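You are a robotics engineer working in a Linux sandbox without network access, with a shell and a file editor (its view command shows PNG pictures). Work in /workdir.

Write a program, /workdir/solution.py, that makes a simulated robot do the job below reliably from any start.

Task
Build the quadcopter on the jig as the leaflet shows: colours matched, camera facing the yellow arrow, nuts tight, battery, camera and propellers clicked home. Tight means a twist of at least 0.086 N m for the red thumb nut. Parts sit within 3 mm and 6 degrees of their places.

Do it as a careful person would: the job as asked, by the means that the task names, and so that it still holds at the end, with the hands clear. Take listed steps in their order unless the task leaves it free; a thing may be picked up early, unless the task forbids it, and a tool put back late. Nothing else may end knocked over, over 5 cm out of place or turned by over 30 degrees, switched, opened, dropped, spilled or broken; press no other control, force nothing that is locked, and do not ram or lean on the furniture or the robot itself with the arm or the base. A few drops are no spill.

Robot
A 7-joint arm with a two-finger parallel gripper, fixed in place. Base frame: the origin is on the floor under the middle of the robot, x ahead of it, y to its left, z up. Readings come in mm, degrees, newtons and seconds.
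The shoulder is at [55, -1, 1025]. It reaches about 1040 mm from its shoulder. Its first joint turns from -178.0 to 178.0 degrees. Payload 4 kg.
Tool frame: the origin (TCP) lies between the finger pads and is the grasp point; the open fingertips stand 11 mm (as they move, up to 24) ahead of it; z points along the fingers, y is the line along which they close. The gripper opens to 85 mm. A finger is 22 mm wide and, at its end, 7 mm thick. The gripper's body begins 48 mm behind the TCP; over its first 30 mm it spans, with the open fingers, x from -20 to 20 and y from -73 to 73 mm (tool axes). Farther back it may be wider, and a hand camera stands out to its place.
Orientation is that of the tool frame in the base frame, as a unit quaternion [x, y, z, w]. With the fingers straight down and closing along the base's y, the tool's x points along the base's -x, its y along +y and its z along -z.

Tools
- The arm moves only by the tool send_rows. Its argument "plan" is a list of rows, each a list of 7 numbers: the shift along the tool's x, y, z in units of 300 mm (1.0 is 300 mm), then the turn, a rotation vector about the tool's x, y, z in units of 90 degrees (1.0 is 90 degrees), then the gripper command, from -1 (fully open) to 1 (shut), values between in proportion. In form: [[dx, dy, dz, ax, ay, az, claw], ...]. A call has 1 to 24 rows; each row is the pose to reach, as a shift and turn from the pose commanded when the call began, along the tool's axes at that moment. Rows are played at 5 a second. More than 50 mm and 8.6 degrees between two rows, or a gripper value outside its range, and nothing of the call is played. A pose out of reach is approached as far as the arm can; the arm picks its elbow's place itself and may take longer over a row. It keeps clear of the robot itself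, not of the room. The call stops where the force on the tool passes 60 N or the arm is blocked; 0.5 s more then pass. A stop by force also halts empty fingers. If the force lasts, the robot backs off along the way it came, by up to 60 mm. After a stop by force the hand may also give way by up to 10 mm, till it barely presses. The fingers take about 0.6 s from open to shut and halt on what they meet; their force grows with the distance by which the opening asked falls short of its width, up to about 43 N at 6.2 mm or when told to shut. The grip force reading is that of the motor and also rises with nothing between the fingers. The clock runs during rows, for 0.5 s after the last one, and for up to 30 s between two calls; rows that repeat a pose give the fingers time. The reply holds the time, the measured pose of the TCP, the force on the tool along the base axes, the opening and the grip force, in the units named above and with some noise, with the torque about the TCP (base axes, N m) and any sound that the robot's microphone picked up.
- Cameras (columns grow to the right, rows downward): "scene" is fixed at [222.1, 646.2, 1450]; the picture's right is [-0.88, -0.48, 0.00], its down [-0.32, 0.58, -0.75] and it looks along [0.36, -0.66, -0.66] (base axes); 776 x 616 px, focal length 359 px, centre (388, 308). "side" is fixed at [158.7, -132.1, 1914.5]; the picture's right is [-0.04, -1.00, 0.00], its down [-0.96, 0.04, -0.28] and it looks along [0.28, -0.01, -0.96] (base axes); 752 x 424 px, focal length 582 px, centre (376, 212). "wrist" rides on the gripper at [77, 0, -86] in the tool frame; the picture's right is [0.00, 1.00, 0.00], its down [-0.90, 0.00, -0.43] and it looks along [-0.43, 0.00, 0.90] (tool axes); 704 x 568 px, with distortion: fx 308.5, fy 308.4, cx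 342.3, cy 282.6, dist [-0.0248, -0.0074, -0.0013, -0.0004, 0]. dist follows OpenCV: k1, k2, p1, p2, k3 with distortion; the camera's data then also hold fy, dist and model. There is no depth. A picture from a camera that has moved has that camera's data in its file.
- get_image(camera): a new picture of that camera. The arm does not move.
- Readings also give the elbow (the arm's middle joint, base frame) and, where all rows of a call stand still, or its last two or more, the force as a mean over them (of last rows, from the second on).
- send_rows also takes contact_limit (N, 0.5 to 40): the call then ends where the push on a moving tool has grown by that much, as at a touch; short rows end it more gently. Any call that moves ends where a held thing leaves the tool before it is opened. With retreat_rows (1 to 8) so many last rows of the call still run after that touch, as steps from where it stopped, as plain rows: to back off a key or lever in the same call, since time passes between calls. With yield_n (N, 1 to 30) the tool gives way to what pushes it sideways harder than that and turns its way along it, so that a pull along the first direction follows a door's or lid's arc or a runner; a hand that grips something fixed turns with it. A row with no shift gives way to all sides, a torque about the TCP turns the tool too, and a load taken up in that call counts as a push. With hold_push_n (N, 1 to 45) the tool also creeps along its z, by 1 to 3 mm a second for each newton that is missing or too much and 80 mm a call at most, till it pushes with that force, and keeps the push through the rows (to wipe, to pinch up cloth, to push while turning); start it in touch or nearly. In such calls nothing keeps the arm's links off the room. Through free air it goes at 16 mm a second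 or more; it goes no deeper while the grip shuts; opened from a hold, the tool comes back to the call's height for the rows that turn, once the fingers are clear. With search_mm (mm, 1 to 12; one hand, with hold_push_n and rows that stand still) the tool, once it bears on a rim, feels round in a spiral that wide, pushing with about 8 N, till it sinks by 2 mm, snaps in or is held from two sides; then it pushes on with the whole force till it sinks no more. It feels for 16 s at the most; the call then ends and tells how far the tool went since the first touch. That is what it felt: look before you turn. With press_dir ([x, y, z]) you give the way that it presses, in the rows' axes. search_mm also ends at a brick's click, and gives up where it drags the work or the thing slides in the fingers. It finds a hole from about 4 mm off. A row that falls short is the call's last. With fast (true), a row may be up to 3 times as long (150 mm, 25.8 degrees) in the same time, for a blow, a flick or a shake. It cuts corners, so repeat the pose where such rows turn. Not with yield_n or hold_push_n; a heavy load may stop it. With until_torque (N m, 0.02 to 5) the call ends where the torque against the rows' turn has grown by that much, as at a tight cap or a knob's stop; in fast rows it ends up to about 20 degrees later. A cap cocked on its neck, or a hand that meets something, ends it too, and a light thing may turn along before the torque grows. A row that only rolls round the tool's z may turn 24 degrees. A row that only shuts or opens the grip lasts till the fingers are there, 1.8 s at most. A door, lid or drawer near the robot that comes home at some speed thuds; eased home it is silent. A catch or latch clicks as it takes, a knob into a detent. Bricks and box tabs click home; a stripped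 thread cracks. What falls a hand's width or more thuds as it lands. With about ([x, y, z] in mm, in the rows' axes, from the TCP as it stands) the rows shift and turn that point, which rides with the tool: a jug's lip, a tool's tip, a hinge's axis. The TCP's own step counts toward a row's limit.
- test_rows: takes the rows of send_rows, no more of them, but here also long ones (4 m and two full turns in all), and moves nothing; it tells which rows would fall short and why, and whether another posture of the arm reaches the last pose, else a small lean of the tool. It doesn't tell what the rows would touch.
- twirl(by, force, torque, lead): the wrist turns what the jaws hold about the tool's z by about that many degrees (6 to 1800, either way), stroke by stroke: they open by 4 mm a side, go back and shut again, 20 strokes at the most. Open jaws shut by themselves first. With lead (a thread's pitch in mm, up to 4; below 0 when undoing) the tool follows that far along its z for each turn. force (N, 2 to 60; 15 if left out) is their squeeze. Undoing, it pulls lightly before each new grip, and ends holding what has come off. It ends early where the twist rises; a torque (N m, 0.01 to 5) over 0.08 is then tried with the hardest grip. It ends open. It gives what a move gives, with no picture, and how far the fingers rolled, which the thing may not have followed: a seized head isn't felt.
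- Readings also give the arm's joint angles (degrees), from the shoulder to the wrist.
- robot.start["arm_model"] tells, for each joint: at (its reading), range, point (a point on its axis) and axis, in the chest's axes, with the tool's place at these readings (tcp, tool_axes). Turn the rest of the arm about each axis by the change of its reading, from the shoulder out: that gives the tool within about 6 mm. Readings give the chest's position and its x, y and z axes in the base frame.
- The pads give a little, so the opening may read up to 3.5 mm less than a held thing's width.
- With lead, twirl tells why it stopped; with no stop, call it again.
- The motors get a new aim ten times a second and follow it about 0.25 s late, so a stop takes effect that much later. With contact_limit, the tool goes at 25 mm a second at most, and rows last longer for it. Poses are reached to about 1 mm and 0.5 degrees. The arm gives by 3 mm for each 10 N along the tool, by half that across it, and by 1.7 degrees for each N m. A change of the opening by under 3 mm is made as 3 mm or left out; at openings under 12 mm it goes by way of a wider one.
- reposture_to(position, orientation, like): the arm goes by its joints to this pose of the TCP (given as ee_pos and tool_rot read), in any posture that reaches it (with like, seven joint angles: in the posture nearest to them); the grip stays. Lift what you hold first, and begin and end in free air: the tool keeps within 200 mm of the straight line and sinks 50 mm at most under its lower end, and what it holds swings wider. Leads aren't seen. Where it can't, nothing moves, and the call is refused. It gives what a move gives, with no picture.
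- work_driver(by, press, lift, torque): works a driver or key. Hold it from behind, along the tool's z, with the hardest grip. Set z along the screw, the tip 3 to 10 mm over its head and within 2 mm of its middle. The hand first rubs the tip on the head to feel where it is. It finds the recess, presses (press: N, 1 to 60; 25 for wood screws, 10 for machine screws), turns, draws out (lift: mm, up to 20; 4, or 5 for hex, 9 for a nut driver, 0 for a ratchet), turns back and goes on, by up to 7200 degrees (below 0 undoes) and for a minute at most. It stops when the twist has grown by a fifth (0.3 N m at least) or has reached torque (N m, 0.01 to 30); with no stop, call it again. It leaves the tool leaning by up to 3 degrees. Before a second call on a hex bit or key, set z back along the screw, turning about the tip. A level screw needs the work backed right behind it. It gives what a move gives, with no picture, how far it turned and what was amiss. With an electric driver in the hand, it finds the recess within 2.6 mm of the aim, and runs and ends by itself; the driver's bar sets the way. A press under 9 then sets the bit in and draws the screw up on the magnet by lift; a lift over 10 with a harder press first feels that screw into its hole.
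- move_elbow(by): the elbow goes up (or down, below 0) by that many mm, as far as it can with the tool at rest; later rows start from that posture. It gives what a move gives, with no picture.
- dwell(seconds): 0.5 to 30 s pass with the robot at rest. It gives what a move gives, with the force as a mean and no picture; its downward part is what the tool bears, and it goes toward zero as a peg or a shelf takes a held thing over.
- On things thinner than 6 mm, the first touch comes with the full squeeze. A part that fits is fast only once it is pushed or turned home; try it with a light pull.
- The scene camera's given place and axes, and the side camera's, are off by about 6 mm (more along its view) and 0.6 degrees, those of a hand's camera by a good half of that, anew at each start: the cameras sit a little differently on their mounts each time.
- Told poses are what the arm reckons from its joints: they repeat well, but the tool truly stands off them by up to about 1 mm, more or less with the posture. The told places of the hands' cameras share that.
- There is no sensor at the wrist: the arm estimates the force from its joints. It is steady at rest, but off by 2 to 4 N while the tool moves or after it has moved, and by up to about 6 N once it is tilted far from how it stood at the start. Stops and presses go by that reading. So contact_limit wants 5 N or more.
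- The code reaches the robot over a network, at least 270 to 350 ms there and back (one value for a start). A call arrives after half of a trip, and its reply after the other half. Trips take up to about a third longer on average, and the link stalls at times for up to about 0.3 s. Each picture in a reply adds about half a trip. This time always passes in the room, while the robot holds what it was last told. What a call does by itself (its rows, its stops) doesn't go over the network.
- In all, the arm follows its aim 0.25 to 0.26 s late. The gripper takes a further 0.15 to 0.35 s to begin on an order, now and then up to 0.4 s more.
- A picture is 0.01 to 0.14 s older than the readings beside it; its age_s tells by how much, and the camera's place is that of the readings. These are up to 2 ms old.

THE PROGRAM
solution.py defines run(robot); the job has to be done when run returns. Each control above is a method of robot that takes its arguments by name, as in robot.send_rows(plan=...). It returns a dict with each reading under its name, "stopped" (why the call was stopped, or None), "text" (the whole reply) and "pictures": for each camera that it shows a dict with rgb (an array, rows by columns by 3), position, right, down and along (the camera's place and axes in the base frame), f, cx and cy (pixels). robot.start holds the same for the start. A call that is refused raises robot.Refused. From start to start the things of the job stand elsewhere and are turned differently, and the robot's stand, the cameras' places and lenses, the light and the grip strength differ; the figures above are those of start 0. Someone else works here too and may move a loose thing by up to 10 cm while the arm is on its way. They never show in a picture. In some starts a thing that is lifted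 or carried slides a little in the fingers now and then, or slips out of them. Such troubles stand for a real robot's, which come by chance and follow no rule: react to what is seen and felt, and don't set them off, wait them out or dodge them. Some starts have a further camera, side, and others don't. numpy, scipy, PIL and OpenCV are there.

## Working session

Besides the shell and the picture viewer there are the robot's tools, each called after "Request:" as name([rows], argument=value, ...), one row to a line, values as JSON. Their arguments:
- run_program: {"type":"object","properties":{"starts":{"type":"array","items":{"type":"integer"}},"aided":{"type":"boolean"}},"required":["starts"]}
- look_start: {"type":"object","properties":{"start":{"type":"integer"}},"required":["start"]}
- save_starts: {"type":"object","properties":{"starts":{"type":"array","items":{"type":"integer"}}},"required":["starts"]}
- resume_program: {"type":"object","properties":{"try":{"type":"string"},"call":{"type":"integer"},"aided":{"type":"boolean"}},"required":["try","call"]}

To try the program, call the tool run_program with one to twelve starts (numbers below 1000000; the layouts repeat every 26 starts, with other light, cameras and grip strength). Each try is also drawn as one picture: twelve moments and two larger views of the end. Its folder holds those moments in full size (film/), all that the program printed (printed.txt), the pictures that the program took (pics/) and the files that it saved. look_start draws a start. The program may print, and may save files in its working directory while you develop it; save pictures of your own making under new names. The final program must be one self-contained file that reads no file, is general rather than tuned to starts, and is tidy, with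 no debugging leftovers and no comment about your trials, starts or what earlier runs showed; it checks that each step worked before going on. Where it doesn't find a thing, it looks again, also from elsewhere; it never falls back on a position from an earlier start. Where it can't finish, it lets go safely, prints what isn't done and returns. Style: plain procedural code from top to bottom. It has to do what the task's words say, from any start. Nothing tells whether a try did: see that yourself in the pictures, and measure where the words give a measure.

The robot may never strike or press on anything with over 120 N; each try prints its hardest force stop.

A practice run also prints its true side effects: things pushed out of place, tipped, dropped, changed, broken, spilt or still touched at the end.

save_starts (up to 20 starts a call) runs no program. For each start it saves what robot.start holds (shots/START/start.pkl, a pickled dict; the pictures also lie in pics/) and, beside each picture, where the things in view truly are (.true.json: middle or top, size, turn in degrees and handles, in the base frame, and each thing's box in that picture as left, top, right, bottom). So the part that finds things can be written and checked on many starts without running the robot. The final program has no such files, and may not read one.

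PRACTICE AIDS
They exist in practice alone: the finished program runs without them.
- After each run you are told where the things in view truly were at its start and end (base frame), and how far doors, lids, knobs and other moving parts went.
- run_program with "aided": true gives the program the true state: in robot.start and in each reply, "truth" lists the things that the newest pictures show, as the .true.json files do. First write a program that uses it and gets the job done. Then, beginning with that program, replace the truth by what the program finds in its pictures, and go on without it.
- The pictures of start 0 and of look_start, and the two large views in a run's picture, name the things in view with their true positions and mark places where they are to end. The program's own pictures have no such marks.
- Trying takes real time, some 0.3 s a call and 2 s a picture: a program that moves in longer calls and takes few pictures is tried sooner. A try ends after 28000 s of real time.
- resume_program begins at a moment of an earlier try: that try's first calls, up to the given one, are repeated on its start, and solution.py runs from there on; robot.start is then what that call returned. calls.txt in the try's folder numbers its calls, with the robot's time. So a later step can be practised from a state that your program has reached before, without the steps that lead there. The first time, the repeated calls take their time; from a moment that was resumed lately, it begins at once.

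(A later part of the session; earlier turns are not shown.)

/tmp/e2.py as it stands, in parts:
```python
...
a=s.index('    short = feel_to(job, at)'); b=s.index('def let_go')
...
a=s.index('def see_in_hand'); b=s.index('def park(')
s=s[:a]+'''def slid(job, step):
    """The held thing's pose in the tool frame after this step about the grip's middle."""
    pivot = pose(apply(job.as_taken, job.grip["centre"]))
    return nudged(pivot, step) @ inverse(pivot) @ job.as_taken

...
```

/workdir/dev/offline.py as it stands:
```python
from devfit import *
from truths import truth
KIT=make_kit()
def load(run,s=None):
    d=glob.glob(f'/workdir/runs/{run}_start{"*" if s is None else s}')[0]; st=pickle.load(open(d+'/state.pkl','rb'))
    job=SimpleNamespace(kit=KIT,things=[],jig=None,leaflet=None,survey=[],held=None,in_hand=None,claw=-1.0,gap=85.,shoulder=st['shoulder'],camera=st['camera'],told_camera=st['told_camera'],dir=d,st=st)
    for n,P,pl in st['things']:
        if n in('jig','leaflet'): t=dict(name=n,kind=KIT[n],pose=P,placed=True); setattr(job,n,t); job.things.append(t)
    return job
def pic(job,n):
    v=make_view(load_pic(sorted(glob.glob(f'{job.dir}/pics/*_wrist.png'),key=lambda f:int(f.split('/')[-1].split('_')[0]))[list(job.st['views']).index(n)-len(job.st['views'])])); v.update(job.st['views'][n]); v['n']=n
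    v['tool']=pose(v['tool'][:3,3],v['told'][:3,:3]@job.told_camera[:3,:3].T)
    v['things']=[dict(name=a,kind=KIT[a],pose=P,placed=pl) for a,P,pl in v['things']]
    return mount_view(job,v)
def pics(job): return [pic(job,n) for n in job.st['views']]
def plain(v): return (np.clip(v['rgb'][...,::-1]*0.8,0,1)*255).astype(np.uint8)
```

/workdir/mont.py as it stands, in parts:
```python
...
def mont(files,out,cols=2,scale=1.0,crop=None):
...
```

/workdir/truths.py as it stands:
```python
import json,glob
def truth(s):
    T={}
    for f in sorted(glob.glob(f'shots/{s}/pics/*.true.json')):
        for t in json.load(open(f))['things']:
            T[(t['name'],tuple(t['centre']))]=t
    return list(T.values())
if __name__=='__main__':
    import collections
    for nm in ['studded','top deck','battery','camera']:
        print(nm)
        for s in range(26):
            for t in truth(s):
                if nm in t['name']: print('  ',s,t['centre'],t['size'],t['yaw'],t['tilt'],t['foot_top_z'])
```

Request:
run_program(starts=[2,4,12,13,17,18,19,21,23,3,5,7])

```text
start 2: the program ran to its end; ended at 76 s after 43 calls; force stops 0; side effects: none; picture: runs/020_start2/film.png
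truly, at the start (base frame, mm): studded bottom plate middle [561.0, 31.0, 767.0], turned 109.0 degrees; green motor arm middle [442.0, 140.0, 758.0], turned -60.0 degrees; orange motor arm middle [250.0, 348.0, 758.0], turned 161.0 degrees; green motor arm middle [636.0, 343.0, 758.0], turned -42.0 degrees; orange motor arm middle [362.0, 441.0, 758.0], turned -20.0 degrees; top deck middle [710.0, 197.0, 753.0], turned 161.0 degrees; red thumb nut middle [330.0, 636.0, 747.0], turned 109.0 degrees; red thumb nut middle [474.0, 335.0, 756.0], turned -143.0 degrees; red thumb nut middle [316.0, 272.0, 747.0], turned 51.0 degrees; red thumb nut middle [230.0, 592.0, 747.0], turned 69.0 degrees; blue flight battery middle [391.0, 558.0, 753.0], turned 158.0 degrees; white nose camera middle [432.0, 364.0, 750.0], turned 116.0 degrees; green two-blade propeller middle [687.0, -83.0, 764.0], turned -51.0 degrees; orange two-blade propeller middle [735.0, -50.0, 764.0], turned -58.0 degrees; green two-blade propeller middle [830.0, 17.0, 764.0], turned -53.0 degrees; orange two-blade propeller middle [782.0, -16.0, 764.0], turned -60.0 degrees
truly, at the end (base frame, mm): studded bottom plate middle [561.0, 31.0, 767.0], turned 109.0 degrees; green motor arm middle [442.0, 140.0, 758.0], turned -60.0 degrees; orange motor arm middle [250.0, 348.0, 758.0], turned 161.0 degrees; green motor arm middle [636.0, 343.0, 758.0], turned -42.0 degrees; orange motor arm middle [362.0, 441.0, 758.0], turned -20.0 degrees; top deck middle [710.0, 197.0, 753.0], turned 161.0 degrees; red thumb nut middle [330.0, 636.0, 747.0], turned 109.0 degrees; red thumb nut middle [474.0, 335.0, 756.0], turned -143.0 degrees; red thumb nut middle [316.0, 272.0, 747.0], turned 51.0 degrees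; red thumb nut middle [230.0, 592.0, 747.0], turned 69.0 degrees; blue flight battery middle [391.0, 558.0, 753.0], turned 158.0 degrees; white nose camera middle [432.0, 364.0, 750.0], turned 116.0 degrees; green two-blade propeller middle [687.0, -83.0, 764.0], turned -51.0 degrees; orange two-blade propeller middle [735.0, -50.0, 764.0], turned -58.0 degrees; green two-blade propeller middle [830.0, 17.0, 764.0], turned -53.0 degrees; orange two-blade propeller middle [782.0, -16.0, 764.0], turned -60.0 degrees

start 4: the program ran to its end; ended at 79 s after 44 calls; force stops 0; side effects: none; picture: runs/020_start4/film.png
truly, at the start (base frame, mm): studded bottom plate middle [393.0, -379.0, 763.0], turned 159.0 degrees; green motor arm middle [300.0, -197.0, 758.0], turned 117.0 degrees; orange motor arm middle [737.0, 198.0, 758.0], turned -142.0 degrees; green motor arm middle [566.0, 32.0, 758.0], turned 114.0 degrees; orange motor arm middle [445.0, 96.0, 758.0], turned 36.0 degrees; top deck middle [587.0, -419.0, 761.0], turned 178.0 degrees; red thumb nut middle [353.0, 15.0, 747.0], turned -88.0 degrees; red thumb nut middle [444.0, 23.0, 747.0], turned 8.0 degrees; red thumb nut middle [308.0, -30.0, 747.0], turned 2.0 degrees; red thumb nut middle [345.0, 280.0, 747.0], turned -169.0 degrees; blue flight battery middle [638.0, -274.0, 753.0], turned -56.0 degrees; white nose camera middle [638.0, 103.0, 750.0], turned -116.0 degrees; green two-blade propeller middle [373.0, -555.0, 764.0], turned -103.0 degrees; orange two-blade propeller middle [429.0, -573.0, 764.0], turned -110.0 degrees; green two-blade propeller middle [540.0, -607.0, 764.0], turned -105.0 degrees; orange two-blade propeller middle [484.0, -590.0, 764.0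], turned -112.0 degrees
truly, at the end (base frame, mm): studded bottom plate middle [393.0, -379.0, 763.0], turned 159.0 degrees; green motor arm middle [300.0, -197.0, 758.0], turned 117.0 degrees; orange motor arm middle [737.0, 198.0, 758.0], turned -142.0 degrees; green motor arm middle [566.0, 32.0, 758.0], turned 114.0 degrees; orange motor arm middle [445.0, 96.0, 758.0], turned 36.0 degrees; top deck middle [587.0, -419.0, 761.0], turned 178.0 degrees; red thumb nut middle [353.0, 15.0, 747.0], turned -88.0 degrees; red thumb nut middle [444.0, 23.0, 747.0], turned 8.0 degrees; red thumb nut middle [308.0, -30.0, 747.0], turned 2.0 degrees; red thumb nut middle [345.0, 280.0, 747.0], turned -169.0 degrees; blue flight battery middle [638.0, -274.0, 753.0], turned -56.0 degrees; white nose camera middle [638.0, 103.0, 750.0], turned -116.0 degrees; green two-blade propeller middle [373.0, -555.0, 764.0], turned -103.0 degrees; orange two-blade propeller middle [429.0, -573.0, 764.0], turned -110.0 degrees; green two-blade propeller middle [540.0, -607.0, 764.0], turned -105.0 degrees; orange two-blade propeller middle [484.0, -590.0, 764.0], turned -112.0 degrees

start 12: the program ran to its end; ended at 82 s after 47 calls; force stops 0; side effects: none; picture: runs/020_start12/film.png
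truly, at the start (base frame, mm): studded bottom plate middle [324.0, -379.0, 760.0], turned -171.0 degrees; green motor arm middle [316.0, 16.0, 758.0], turned 92.0 degrees; orange motor arm middle [591.0, 211.0, 758.0], turned -153.0 degrees; green motor arm middle [636.0, 108.0, 758.0], turned -174.0 degrees; orange motor arm middle [395.0, -95.0, 758.0], turned -8.0 degrees; top deck middle [536.0, -407.0, 763.0], turned -82.0 degrees; red thumb nut middle [409.0, 51.0, 747.0], turned 40.0 degrees; red thumb nut middle [298.0, -160.0, 747.0], turned -109.0 degrees; red thumb nut middle [515.0, -185.0, 756.0], turned -3.0 degrees; red thumb nut middle [494.0, -8.0, 747.0], turned -101.0 degrees; blue flight battery middle [535.0, -62.0, 753.0], turned -78.0 degrees; white nose camera middle [491.0, 203.0, 750.0], turned -2.0 degrees; green two-blade propeller middle [310.0, -567.0, 764.0], turned -95.0 degrees; orange two-blade propeller middle [368.0, -575.0, 764.0], turned -102.0 degrees; green two-blade propeller middle [482.0, -592.0, 764.0], turned -97.0 degrees; orange two-blade propeller middle [425.0, -584.0, 764.0], turned -104.0 degrees
truly, at the end (base frame, mm): studded bottom plate middle [324.0, -379.0, 760.0], turned -171.0 degrees; green motor arm middle [316.0, 16.0, 758.0], turned 92.0 degrees; orange motor arm middle [591.0, 211.0, 758.0], turned -153.0 degrees; green motor arm middle [636.0, 108.0, 758.0], turned -174.0 degrees; orange motor arm middle [395.0, -95.0, 758.0], turned -8.0 degrees; top deck middle [536.0, -407.0, 763.0], turned -82.0 degrees; red thumb nut middle [409.0, 51.0, 747.0], turned 40.0 degrees; red thumb nut middle [298.0, -160.0, 747.0], turned -109.0 degrees; red thumb nut middle [515.0, -185.0, 756.0], turned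 -3.0 degrees; red thumb nut middle [494.0, -8.0, 747.0], turned -101.0 degrees; blue flight battery middle [535.0, -62.0, 753.0], turned -78.0 degrees; white nose camera middle [491.0, 203.0, 750.0], turned -2.0 degrees; green two-blade propeller middle [310.0, -567.0, 764.0], turned -95.0 degrees; orange two-blade propeller middle [368.0, -575.0, 764.0], turned -102.0 degrees; green two-blade propeller middle [482.0, -592.0, 764.0], turned -97.0 degrees; orange two-blade propeller middle [425.0, -584.0, 764.0], turned -104.0 degrees

start 13: the program ran to its end; ended at 78 s after 44 calls; force stops 0; side effects: none; picture: runs/020_start13/film.png
truly, at the start (base frame, mm): studded bottom plate middle [336.0, -387.0, 761.0], turned -149.0 degrees; green motor arm middle [364.0, 77.0, 758.0], turned 92.0 degrees; orange motor arm middle [604.0, 32.0, 758.0], turned 86.0 degrees; green motor arm middle [442.0, -56.0, 758.0], turned 8.0 degrees; orange motor arm middle [449.0, 43.0, 758.0], turned 128.0 degrees; top deck middle [593.0, -353.0, 760.0], turned -147.0 degrees; red thumb nut middle [370.0, 262.0, 747.0], turned 136.0 degrees; red thumb nut middle [313.0, 293.0, 747.0], turned 5.0 degrees; red thumb nut middle [544.0, -191.0, 756.0], turned 169.0 degrees; red thumb nut middle [321.0, 127.0, 747.0], turned 170.0 degrees; blue flight battery middle [626.0, -152.0, 753.0], turned 142.0 degrees; white nose camera middle [608.0, 160.0, 750.0], turned -157.0 degrees; green two-blade propeller middle [378.0, -595.0, 764.0], turned -77.0 degrees; orange two-blade propeller middle [435.0, -586.0, 764.0], turned -84.0 degrees; green two-blade propeller middle [550.0, -569.0, 764.0], turned -79.0 degrees; orange two-blade propeller middle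 [493.0, -577.0, 764.0], turned -86.0 degrees
truly, at the end (base frame, mm): studded bottom plate middle [336.0, -387.0, 761.0], turned -149.0 degrees; green motor arm middle [364.0, 77.0, 758.0], turned 92.0 degrees; orange motor arm middle [604.0, 32.0, 758.0], turned 86.0 degrees; green motor arm middle [442.0, -56.0, 758.0], turned 8.0 degrees; orange motor arm middle [449.0, 43.0, 758.0], turned 128.0 degrees; top deck middle [593.0, -353.0, 760.0], turned -147.0 degrees; red thumb nut middle [370.0, 262.0, 747.0], turned 136.0 degrees; red thumb nut middle [313.0, 293.0, 747.0], turned 5.0 degrees; red thumb nut middle [544.0, -191.0, 756.0], turned 169.0 degrees; red thumb nut middle [321.0, 127.0, 747.0], turned 170.0 degrees; blue flight battery middle [626.0, -152.0, 753.0], turned 142.0 degrees; white nose camera middle [608.0, 160.0, 750.0], turned -157.0 degrees; green two-blade propeller middle [378.0, -595.0, 764.0], turned -77.0 degrees; orange two-blade propeller middle [435.0, -586.0, 764.0], turned -84.0 degrees; green two-blade propeller middle [550.0, -569.0, 764.0], turned -79.0 degrees; orange two-blade propeller middle [493.0, -577.0, 764.0], turned -86.0 degrees

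start 17: the program crashed; ended at 45 s after 30 calls; force stops 0; side effects: none; picture: runs/020_start17/film.png
truly, at the start (base frame, mm): studded bottom plate middle [478.0, 65.0, 758.0], turned 8.0 degrees; green motor arm middle [264.0, 232.0, 758.0], turned -27.0 degrees; orange motor arm middle [431.0, 400.0, 758.0], turned 145.0 degrees; green motor arm middle [368.0, 561.0, 758.0], turned -132.0 degrees; orange motor arm middle [381.0, 316.0, 758.0], turned 145.0 degrees; top deck middle [691.0, 231.0, 752.0], turned -130.0 degrees; red thumb nut middle [196.0, 533.0, 747.0], turned -146.0 degrees; red thumb nut middle [481.0, 530.0, 747.0], turned -150.0 degrees; red thumb nut middle [116.0, 414.0, 747.0], turned -57.0 degrees; red thumb nut middle [267.0, 558.0, 747.0], turned 123.0 degrees; blue flight battery middle [557.0, 505.0, 753.0], turned -54.0 degrees; white nose camera middle [294.0, 595.0, 750.0], turned -57.0 degrees; green two-blade propeller middle [776.0, -161.0, 764.0], turned -16.0 degrees; orange two-blade propeller middle [796.0, -106.0, 764.0], turned -23.0 degrees; green two-blade propeller middle [835.0, 3.0, 764.0], turned -18.0 degrees; orange two-blade propeller middle [816.0, -52.0, 764.0], turned -25.0 degrees
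truly, at the end (base frame, mm): studded bottom plate middle [478.0, 65.0, 758.0], turned 8.0 degrees; green motor arm middle [264.0, 232.0, 758.0], turned -27.0 degrees; orange motor arm middle [431.0, 400.0, 758.0], turned 145.0 degrees; green motor arm middle [368.0, 561.0, 758.0], turned -132.0 degrees; orange motor arm middle [381.0, 316.0, 758.0], turned 145.0 degrees; top deck middle [691.0, 231.0, 752.0], turned -130.0 degrees; red thumb nut middle [196.0, 533.0, 747.0], turned -146.0 degrees; red thumb nut middle [481.0, 530.0, 747.0], turned -150.0 degrees; red thumb nut middle [116.0, 414.0, 747.0], turned -57.0 degrees; red thumb nut middle [267.0, 558.0, 747.0], turned 123.0 degrees; blue flight battery middle [557.0, 505.0, 753.0], turned -54.0 degrees; white nose camera middle [294.0, 595.0, 750.0], turned -57.0 degrees; green two-blade propeller middle [776.0, -161.0, 764.0], turned -16.0 degrees; orange two-blade propeller middle [796.0, -106.0, 764.0], turned -23.0 degrees; green two-blade propeller middle [835.0, 3.0, 764.0], turned -18.0 degrees; orange two-blade propeller middle [816.0, -52.0, 764.0], turned -25.0 degrees
Traceback (most recent call last):
  File "solution.py", line 1617, in run
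    set_up(job)
    ~~~~~~^^^^^
  File "solution.py", line 1541, in set_up
    find_bench(job, survey(job, 0))
    ~~~~~~~~~~^^^^^^^^^^^^^^^^^^^^^
  File "solution.py", line 1005, in find_bench
    raise RuntimeError("the jig isn't seen")
RuntimeError: the jig isn't seen

start 18: the program ran to its end; ended at 83 s after 47 calls; force stops 0; side effects: none; picture: runs/020_start18/film.png
truly, at the start (base frame, mm): studded bottom plate middle [486.0, 100.0, 767.0], turned 37.0 degrees; green motor arm middle [367.0, 460.0, 758.0], turned -131.0 degrees; orange motor arm middle [243.0, 327.0, 758.0], turned 37.0 degrees; green motor arm middle [448.0, 523.0, 758.0], turned 128.0 degrees; orange motor arm middle [288.0, 637.0, 758.0], turned -37.0 degrees; top deck middle [629.0, 216.0, 763.0], turned -23.0 degrees; red thumb nut middle [489.0, 665.0, 747.0], turned -38.0 degrees; red thumb nut middle [210.0, 386.0, 747.0], turned -118.0 degrees; red thumb nut middle [236.0, 546.0, 747.0], turned 177.0 degrees; red thumb nut middle [482.0, 282.0, 756.0], turned 140.0 degrees; blue flight battery middle [283.0, 471.0, 753.0], turned -42.0 degrees; white nose camera middle [214.0, 709.0, 750.0], turned -177.0 degrees; green two-blade propeller middle [670.0, -35.0, 764.0], turned -21.0 degrees; orange two-blade propeller middle [695.0, 18.0, 764.0], turned -28.0 degrees; green two-blade propeller middle [744.0, 123.0, 764.0], turned -23.0 degrees; orange two-blade propeller middle [719.0, 70.0, 764.0], turned -30.0 degrees
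truly, at the end (base frame, mm): studded bottom plate middle [486.0, 100.0, 767.0], turned 37.0 degrees; green motor arm middle [367.0, 460.0, 758.0], turned -131.0 degrees; orange motor arm middle [243.0, 327.0, 758.0], turned 37.0 degrees; green motor arm middle [448.0, 523.0, 758.0], turned 128.0 degrees; orange motor arm middle [288.0, 637.0, 758.0], turned -37.0 degrees; top deck middle [629.0, 216.0, 763.0], turned -23.0 degrees; red thumb nut middle [489.0, 665.0, 747.0], turned -38.0 degrees; red thumb nut middle [210.0, 386.0, 747.0], turned -118.0 degrees; red thumb nut middle [236.0, 546.0, 747.0], turned 177.0 degrees; red thumb nut middle [482.0, 282.0, 756.0], turned 140.0 degrees; blue flight battery middle [283.0, 471.0, 753.0], turned -42.0 degrees; white nose camera middle [214.0, 709.0, 750.0], turned -177.0 degrees; green two-blade propeller middle [670.0, -35.0, 764.0], turned -21.0 degrees; orange two-blade propeller middle [695.0, 18.0, 764.0], turned -28.0 degrees; green two-blade propeller middle [744.0, 123.0, 764.0], turned -23.0 degrees; orange two-blade propeller middle [719.0, 70.0, 764.0], turned -30.0 degrees

start 19: the program ran to its end; ended at 81 s after 47 calls; force stops 0; side effects: none; picture: runs/020_start19/film.png
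truly, at the start (base frame, mm): studded bottom plate middle [601.0, 75.0, 761.0], turned 47.0 degrees; green motor arm middle [281.0, 292.0, 758.0], turned 140.0 degrees; orange motor arm middle [440.0, 450.0, 758.0], turned 32.0 degrees; green motor arm middle [574.0, 376.0, 758.0], turned -14.0 degrees; orange motor arm middle [400.0, 97.0, 758.0], turned -48.0 degrees; top deck middle [706.0, 175.0, 760.0], turned 123.0 degrees; red thumb nut middle [341.0, 466.0, 747.0], turned -102.0 degrees; red thumb nut middle [462.0, 570.0, 747.0], turned -171.0 degrees; red thumb nut middle [213.0, 391.0, 747.0], turned 119.0 degrees; red thumb nut middle [446.0, 301.0, 756.0], turned -111.0 degrees; blue flight battery middle [662.0, 305.0, 753.0], turned 10.0 degrees; white nose camera middle [331.0, 639.0, 750.0], turned -22.0 degrees; green two-blade propeller middle [673.0, -95.0, 764.0], turned -47.0 degrees; orange two-blade propeller middle [718.0, -59.0, 764.0], turned -54.0 degrees; green two-blade propeller middle [808.0, 15.0, 764.0], turned -49.0 degrees; orange two-blade propeller middle [763.0, -22.0, 764.0], turned -56.0 degrees
truly, at the end (base frame, mm): studded bottom plate middle [601.0, 75.0, 761.0], turned 47.0 degrees; green motor arm middle [281.0, 292.0, 758.0], turned 140.0 degrees; orange motor arm middle [440.0, 450.0, 758.0], turned 32.0 degrees; green motor arm middle [574.0, 376.0, 758.0], turned -14.0 degrees; orange motor arm middle [400.0, 97.0, 758.0], turned -48.0 degrees; top deck middle [706.0, 175.0, 760.0], turned 123.0 degrees; red thumb nut middle [341.0, 466.0, 747.0], turned -102.0 degrees; red thumb nut middle [462.0, 570.0, 747.0], turned -171.0 degrees; red thumb nut middle [213.0, 391.0, 747.0], turned 119.0 degrees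; red thumb nut middle [446.0, 301.0, 756.0], turned -111.0 degrees; blue flight battery middle [662.0, 305.0, 753.0], turned 10.0 degrees; white nose camera middle [331.0, 639.0, 750.0], turned -22.0 degrees; green two-blade propeller middle [673.0, -95.0, 764.0], turned -47.0 degrees; orange two-blade propeller middle [718.0, -59.0, 764.0], turned -54.0 degrees; green two-blade propeller middle [808.0, 15.0, 764.0], turned -49.0 degrees; orange two-blade propeller middle [763.0, -22.0, 764.0], turned -56.0 degrees

start 21: the program ran to its end; ended at 71 s after 42 calls; force stops 0; side effects: none; picture: runs/020_start21/film.png
truly, at the start (base frame, mm): studded bottom plate middle [526.0, 130.0, 765.0], turned -107.0 degrees; green motor arm middle [327.0, 201.0, 758.0], turned -48.0 degrees; orange motor arm middle [485.0, 482.0, 758.0], turned -89.0 degrees; green motor arm middle [301.0, 499.0, 758.0], turned -79.0 degrees; orange motor arm middle [236.0, 405.0, 758.0], turned 123.0 degrees; top deck middle [688.0, 268.0, 761.0], turned -150.0 degrees; red thumb nut middle [178.0, 671.0, 747.0], turned -67.0 degrees; red thumb nut middle [394.0, 562.0, 747.0], turned -39.0 degrees; red thumb nut middle [166.0, 308.0, 747.0], turned 48.0 degrees; red thumb nut middle [409.0, 381.0, 756.0], turned 61.0 degrees; blue flight battery middle [377.0, 656.0, 753.0], turned 91.0 degrees; white nose camera middle [576.0, 353.0, 750.0], turned -105.0 degrees; green two-blade propeller middle [661.0, -25.0, 764.0], turned -46.0 degrees; orange two-blade propeller middle [705.0, 12.0, 764.0], turned -53.0 degrees; green two-blade propeller middle [794.0, 87.0, 764.0], turned -48.0 degrees; orange two-blade propeller middle [749.0, 50.0, 764.0],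 turned -55.0 degrees
truly, at the end (base frame, mm): studded bottom plate middle [526.0, 130.0, 765.0], turned -107.0 degrees; green motor arm middle [327.0, 201.0, 758.0], turned -48.0 degrees; orange motor arm middle [485.0, 482.0, 758.0], turned -89.0 degrees; green motor arm middle [301.0, 499.0, 758.0], turned -79.0 degrees; orange motor arm middle [236.0, 405.0, 758.0], turned 123.0 degrees; top deck middle [688.0, 268.0, 761.0], turned -150.0 degrees; red thumb nut middle [178.0, 671.0, 747.0], turned -67.0 degrees; red thumb nut middle [394.0, 562.0, 747.0], turned -39.0 degrees; red thumb nut middle [166.0, 308.0, 747.0], turned 48.0 degrees; red thumb nut middle [409.0, 381.0, 756.0], turned 61.0 degrees; blue flight battery middle [377.0, 656.0, 753.0], turned 91.0 degrees; white nose camera middle [576.0, 353.0, 750.0], turned -105.0 degrees; green two-blade propeller middle [661.0, -25.0, 764.0], turned -46.0 degrees; orange two-blade propeller middle [705.0, 12.0, 764.0], turned -53.0 degrees; green two-blade propeller middle [794.0, 87.0, 764.0], turned -48.0 degrees; orange two-blade propeller middle [749.0, 50.0, 764.0], turned -55.0 degrees

start 23: the program ran to its end; ended at 71 s after 41 calls; force stops 0; side effects: none; picture: runs/020_start23/film.png
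truly, at the start (base frame, mm): studded bottom plate middle [391.0, -264.0, 763.0], turned 69.0 degrees; green motor arm middle [453.0, 474.0, 758.0], turned -74.0 degrees; orange motor arm middle [663.0, 230.0, 758.0], turned 104.0 degrees; green motor arm middle [505.0, 242.0, 758.0], turned 46.0 degrees; orange motor arm middle [386.0, 198.0, 758.0], turned 85.0 degrees; top deck middle [563.0, -297.0, 763.0], turned -94.0 degrees; red thumb nut middle [393.0, 2.0, 756.0], turned -161.0 degrees; red thumb nut middle [307.0, 69.0, 747.0], turned 55.0 degrees; red thumb nut middle [541.0, -6.0, 756.0], turned -139.0 degrees; red thumb nut middle [281.0, 271.0, 747.0], turned 27.0 degrees; blue flight battery middle [596.0, 138.0, 753.0], turned -171.0 degrees; white nose camera middle [486.0, 136.0, 750.0], turned -135.0 degrees; green two-blade propeller middle [339.0, -426.0, 764.0], turned -93.0 degrees; orange two-blade propeller middle [397.0, -433.0, 764.0], turned -100.0 degrees; green two-blade propeller middle [512.0, -447.0, 764.0], turned -95.0 degrees; orange two-blade propeller middle [455.0, -440.0, 764.0], turned -102.0 degrees
truly, at the end (base frame, mm): studded bottom plate middle [391.0, -264.0, 763.0], turned 69.0 degrees; green motor arm middle [453.0, 474.0, 758.0], turned -74.0 degrees; orange motor arm middle [663.0, 230.0, 758.0], turned 104.0 degrees; green motor arm middle [505.0, 242.0, 758.0], turned 46.0 degrees; orange motor arm middle [386.0, 198.0, 758.0], turned 85.0 degrees; top deck middle [563.0, -297.0, 763.0], turned -94.0 degrees; red thumb nut middle [393.0, 2.0, 756.0], turned -161.0 degrees; red thumb nut middle [307.0, 69.0, 747.0], turned 55.0 degrees; red thumb nut middle [541.0, -6.0, 756.0], turned -139.0 degrees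; red thumb nut middle [281.0, 271.0, 747.0], turned 27.0 degrees; blue flight battery middle [596.0, 138.0, 753.0], turned -171.0 degrees; white nose camera middle [486.0, 136.0, 750.0], turned -135.0 degrees; green two-blade propeller middle [339.0, -426.0, 764.0], turned -93.0 degrees; orange two-blade propeller middle [397.0, -433.0, 764.0], turned -100.0 degrees; green two-blade propeller middle [512.0, -447.0, 764.0], turned -95.0 degrees; orange two-blade propeller middle [455.0, -440.0, 764.0], turned -102.0 degrees

start 3: the program ran to its end; ended at 74 s after 42 calls; force stops 0; side effects: none; picture: runs/020_start3/film.png
truly, at the start (base frame, mm): studded bottom plate middle [465.0, 184.0, 763.0], turned -157.0 degrees; green motor arm middle [211.0, 753.0, 758.0], turned -147.0 degrees; orange motor arm middle [33.0, 620.0, 758.0], turned -102.0 degrees; green motor arm middle [194.0, 464.0, 758.0], turned 14.0 degrees; orange motor arm middle [257.0, 257.0, 758.0], turned 133.0 degrees; top deck middle [597.0, 326.0, 758.0], turned -130.0 degrees; red thumb nut middle [297.0, 322.0, 756.0], turned 84.0 degrees; red thumb nut middle [212.0, 369.0, 747.0], turned -161.0 degrees; red thumb nut middle [425.0, 510.0, 747.0], turned 21.0 degrees; red thumb nut middle [336.0, 485.0, 747.0], turned 41.0 degrees; blue flight battery middle [115.0, 510.0, 753.0], turned -43.0 degrees; white nose camera middle [247.0, 607.0, 750.0], turned 127.0 degrees; green two-blade propeller middle [603.0, 14.0, 764.0], turned -40.0 degrees; orange two-blade propeller middle [643.0, 56.0, 764.0], turned -47.0 degrees; green two-blade propeller middle [723.0, 140.0, 764.0], turned -42.0 degrees; orange two-blade propeller middle [683.0, 98.0, 764.0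], turned -49.0 degrees
truly, at the end (base frame, mm): studded bottom plate middle [465.0, 184.0, 763.0], turned -157.0 degrees; green motor arm middle [211.0, 753.0, 758.0], turned -147.0 degrees; orange motor arm middle [33.0, 620.0, 758.0], turned -102.0 degrees; green motor arm middle [194.0, 464.0, 758.0], turned 14.0 degrees; orange motor arm middle [257.0, 257.0, 758.0], turned 133.0 degrees; top deck middle [597.0, 326.0, 758.0], turned -130.0 degrees; red thumb nut middle [297.0, 322.0, 756.0], turned 84.0 degrees; red thumb nut middle [212.0, 369.0, 747.0], turned -161.0 degrees; red thumb nut middle [425.0, 510.0, 747.0], turned 21.0 degrees; red thumb nut middle [336.0, 485.0, 747.0], turned 41.0 degrees; blue flight battery middle [115.0, 510.0, 753.0], turned -43.0 degrees; white nose camera middle [247.0, 607.0, 750.0], turned 127.0 degrees; green two-blade propeller middle [603.0, 14.0, 764.0], turned -40.0 degrees; orange two-blade propeller middle [643.0, 56.0, 764.0], turned -47.0 degrees; green two-blade propeller middle [723.0, 140.0, 764.0], turned -42.0 degrees; orange two-blade propeller middle [683.0, 98.0, 764.0], turned -49.0 degrees

start 5: the program ran to its end; ended at 80 s after 44 calls; force stops 0; side effects: none; picture: runs/020_start5/film.png
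truly, at the start (base frame, mm): studded bottom plate middle [541.0, -46.0, 765.0], turned 126.0 degrees; green motor arm middle [244.0, 269.0, 758.0], turned 141.0 degrees; orange motor arm middle [400.0, 352.0, 758.0], turned -83.0 degrees; green motor arm middle [534.0, 441.0, 758.0], turned -51.0 degrees; orange motor arm middle [334.0, 290.0, 758.0], turned 130.0 degrees; top deck middle [762.0, 81.0, 763.0], turned 129.0 degrees; red thumb nut middle [293.0, 563.0, 747.0], turned 67.0 degrees; red thumb nut middle [330.0, 204.0, 747.0], turned 47.0 degrees; red thumb nut middle [193.0, 518.0, 747.0], turned 13.0 degrees; red thumb nut middle [267.0, 360.0, 747.0], turned 109.0 degrees; blue flight battery middle [99.0, 466.0, 753.0], turned 57.0 degrees; white nose camera middle [677.0, 294.0, 750.0], turned 62.0 degrees; green two-blade propeller middle [702.0, -149.0, 764.0], turned -59.0 degrees; orange two-blade propeller middle [754.0, -123.0, 764.0], turned -66.0 degrees; green two-blade propeller middle [857.0, -70.0, 764.0], turned -61.0 degrees; orange two-blade propeller middle [805.0, -96.0, 764.0], turned -68.0 degrees
truly, at the end (base frame, mm): studded bottom plate middle [541.0, -46.0, 765.0], turned 126.0 degrees; green motor arm middle [244.0, 269.0, 758.0], turned 141.0 degrees; orange motor arm middle [400.0, 352.0, 758.0], turned -83.0 degrees; green motor arm middle [534.0, 441.0, 758.0], turned -51.0 degrees; orange motor arm middle [334.0, 290.0, 758.0], turned 130.0 degrees; top deck middle [762.0, 81.0, 763.0], turned 129.0 degrees; red thumb nut middle [293.0, 563.0, 747.0], turned 67.0 degrees; red thumb nut middle [330.0, 204.0, 747.0], turned 47.0 degrees; red thumb nut middle [267.0, 360.0, 747.0], turned 109.0 degrees; blue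 flight battery middle [99.0, 466.0, 753.0], turned 57.0 degrees; white nose camera middle [677.0, 294.0, 750.0], turned 62.0 degrees; green two-blade propeller middle [702.0, -149.0, 764.0], turned -59.0 degrees; orange two-blade propeller middle [754.0, -123.0, 764.0], turned -66.0 degrees; green two-blade propeller middle [857.0, -70.0, 764.0], turned -61.0 degrees; orange two-blade propeller middle [805.0, -96.0, 764.0], turned -68.0 degrees; plate rest middle [593.0, -50.0, 748.0], turned -56.0 degrees

start 7: the program ran to its end; ended at 78 s after 44 calls; force stops 0; side effects: none; picture: runs/020_start7/film.png
truly, at the start (base frame, mm): studded bottom plate middle [317.0, -104.0, 756.0], turned -156.0 degrees; green motor arm middle [305.0, 84.0, 758.0], turned 60.0 degrees; orange motor arm middle [546.0, 372.0, 758.0], turned -164.0 degrees; green motor arm middle [537.0, 158.0, 758.0], turned -1.0 degrees; orange motor arm middle [391.0, 141.0, 758.0], turned 93.0 degrees; top deck middle [571.0, -247.0, 763.0], turned 82.0 degrees; red thumb nut middle [376.0, 230.0, 747.0], turned -85.0 degrees; red thumb nut middle [580.0, 102.0, 747.0], turned 39.0 degrees; red thumb nut middle [549.0, 46.0, 747.0], turned -163.0 degrees; red thumb nut middle [500.0, -19.0, 756.0], turned 10.0 degrees; blue flight battery middle [617.0, 3.0, 753.0], turned 169.0 degrees; white nose camera middle [311.0, 361.0, 750.0], turned 101.0 degrees; green two-blade propeller middle [337.0, -470.0, 764.0], turned -85.0 degrees; orange two-blade propeller middle [395.0, -469.0, 764.0], turned -92.0 degrees; green two-blade propeller middle [511.0, -466.0, 764.0], turned -87.0 degrees; orange two-blade propeller middle [453.0, -468.0, 764.0], turned -94.0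 degrees
truly, at the end (base frame, mm): studded bottom plate middle [317.0, -104.0, 756.0], turned -156.0 degrees; green motor arm middle [305.0, 84.0, 758.0], turned 60.0 degrees; orange motor arm middle [546.0, 372.0, 758.0], turned -164.0 degrees; green motor arm middle [537.0, 158.0, 758.0], turned -1.0 degrees; orange motor arm middle [391.0, 141.0, 758.0], turned 93.0 degrees; top deck middle [571.0, -247.0, 763.0], turned 82.0 degrees; red thumb nut middle [376.0, 230.0, 747.0], turned -85.0 degrees; red thumb nut middle [580.0, 102.0, 747.0], turned 39.0 degrees; red thumb nut middle [549.0, 46.0, 747.0], turned -163.0 degrees; red thumb nut middle [500.0, -19.0, 756.0], turned 10.0 degrees; blue flight battery middle [617.0, 3.0, 753.0], turned 169.0 degrees; white nose camera middle [311.0, 361.0, 750.0], turned 101.0 degrees; green two-blade propeller middle [337.0, -470.0, 764.0], turned -85.0 degrees; orange two-blade propeller middle [395.0, -469.0, 764.0], turned -92.0 degrees; green two-blade propeller middle [511.0, -466.0, 764.0], turned -87.0 degrees; orange two-blade propeller middle [453.0, -468.0, 764.0], turned -94.0 degrees
```

```bash
cd /workdir
python - <<'E'
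import sys; sys.path.insert(0,'dev')
from offline import *
fs=sorted(glob.glob('runs/020_start17/pics/*_wrist.png')); print(fs)
mont([cv2.resize(cv2.imread(f),None,fx=.5,fy=.5) for f in fs],'view/a.png',4)
E
```

```text
['runs/020_start17/pics/000_wrist.png', 'runs/020_start17/pics/003_wrist.png', 'runs/020_start17/pics/005_wrist.png', 'runs/020_start17/pics/008_wrist.png', 'runs/020_start17/pics/011_wrist.png', 'runs/020_start17/pics/015_wrist.png', 'runs/020_start17/pics/019_wrist.png', 'runs/020_start17/pics/022_wrist.png', 'runs/020_start17/pics/026_wrist.png', 'runs/020_start17/pics/028_wrist.png', 'runs/020_start17/pics/031_wrist.png', 'runs/020_start17/pics/033_wrist.png', 'runs/020_start17/pics/037_wrist.png']
```

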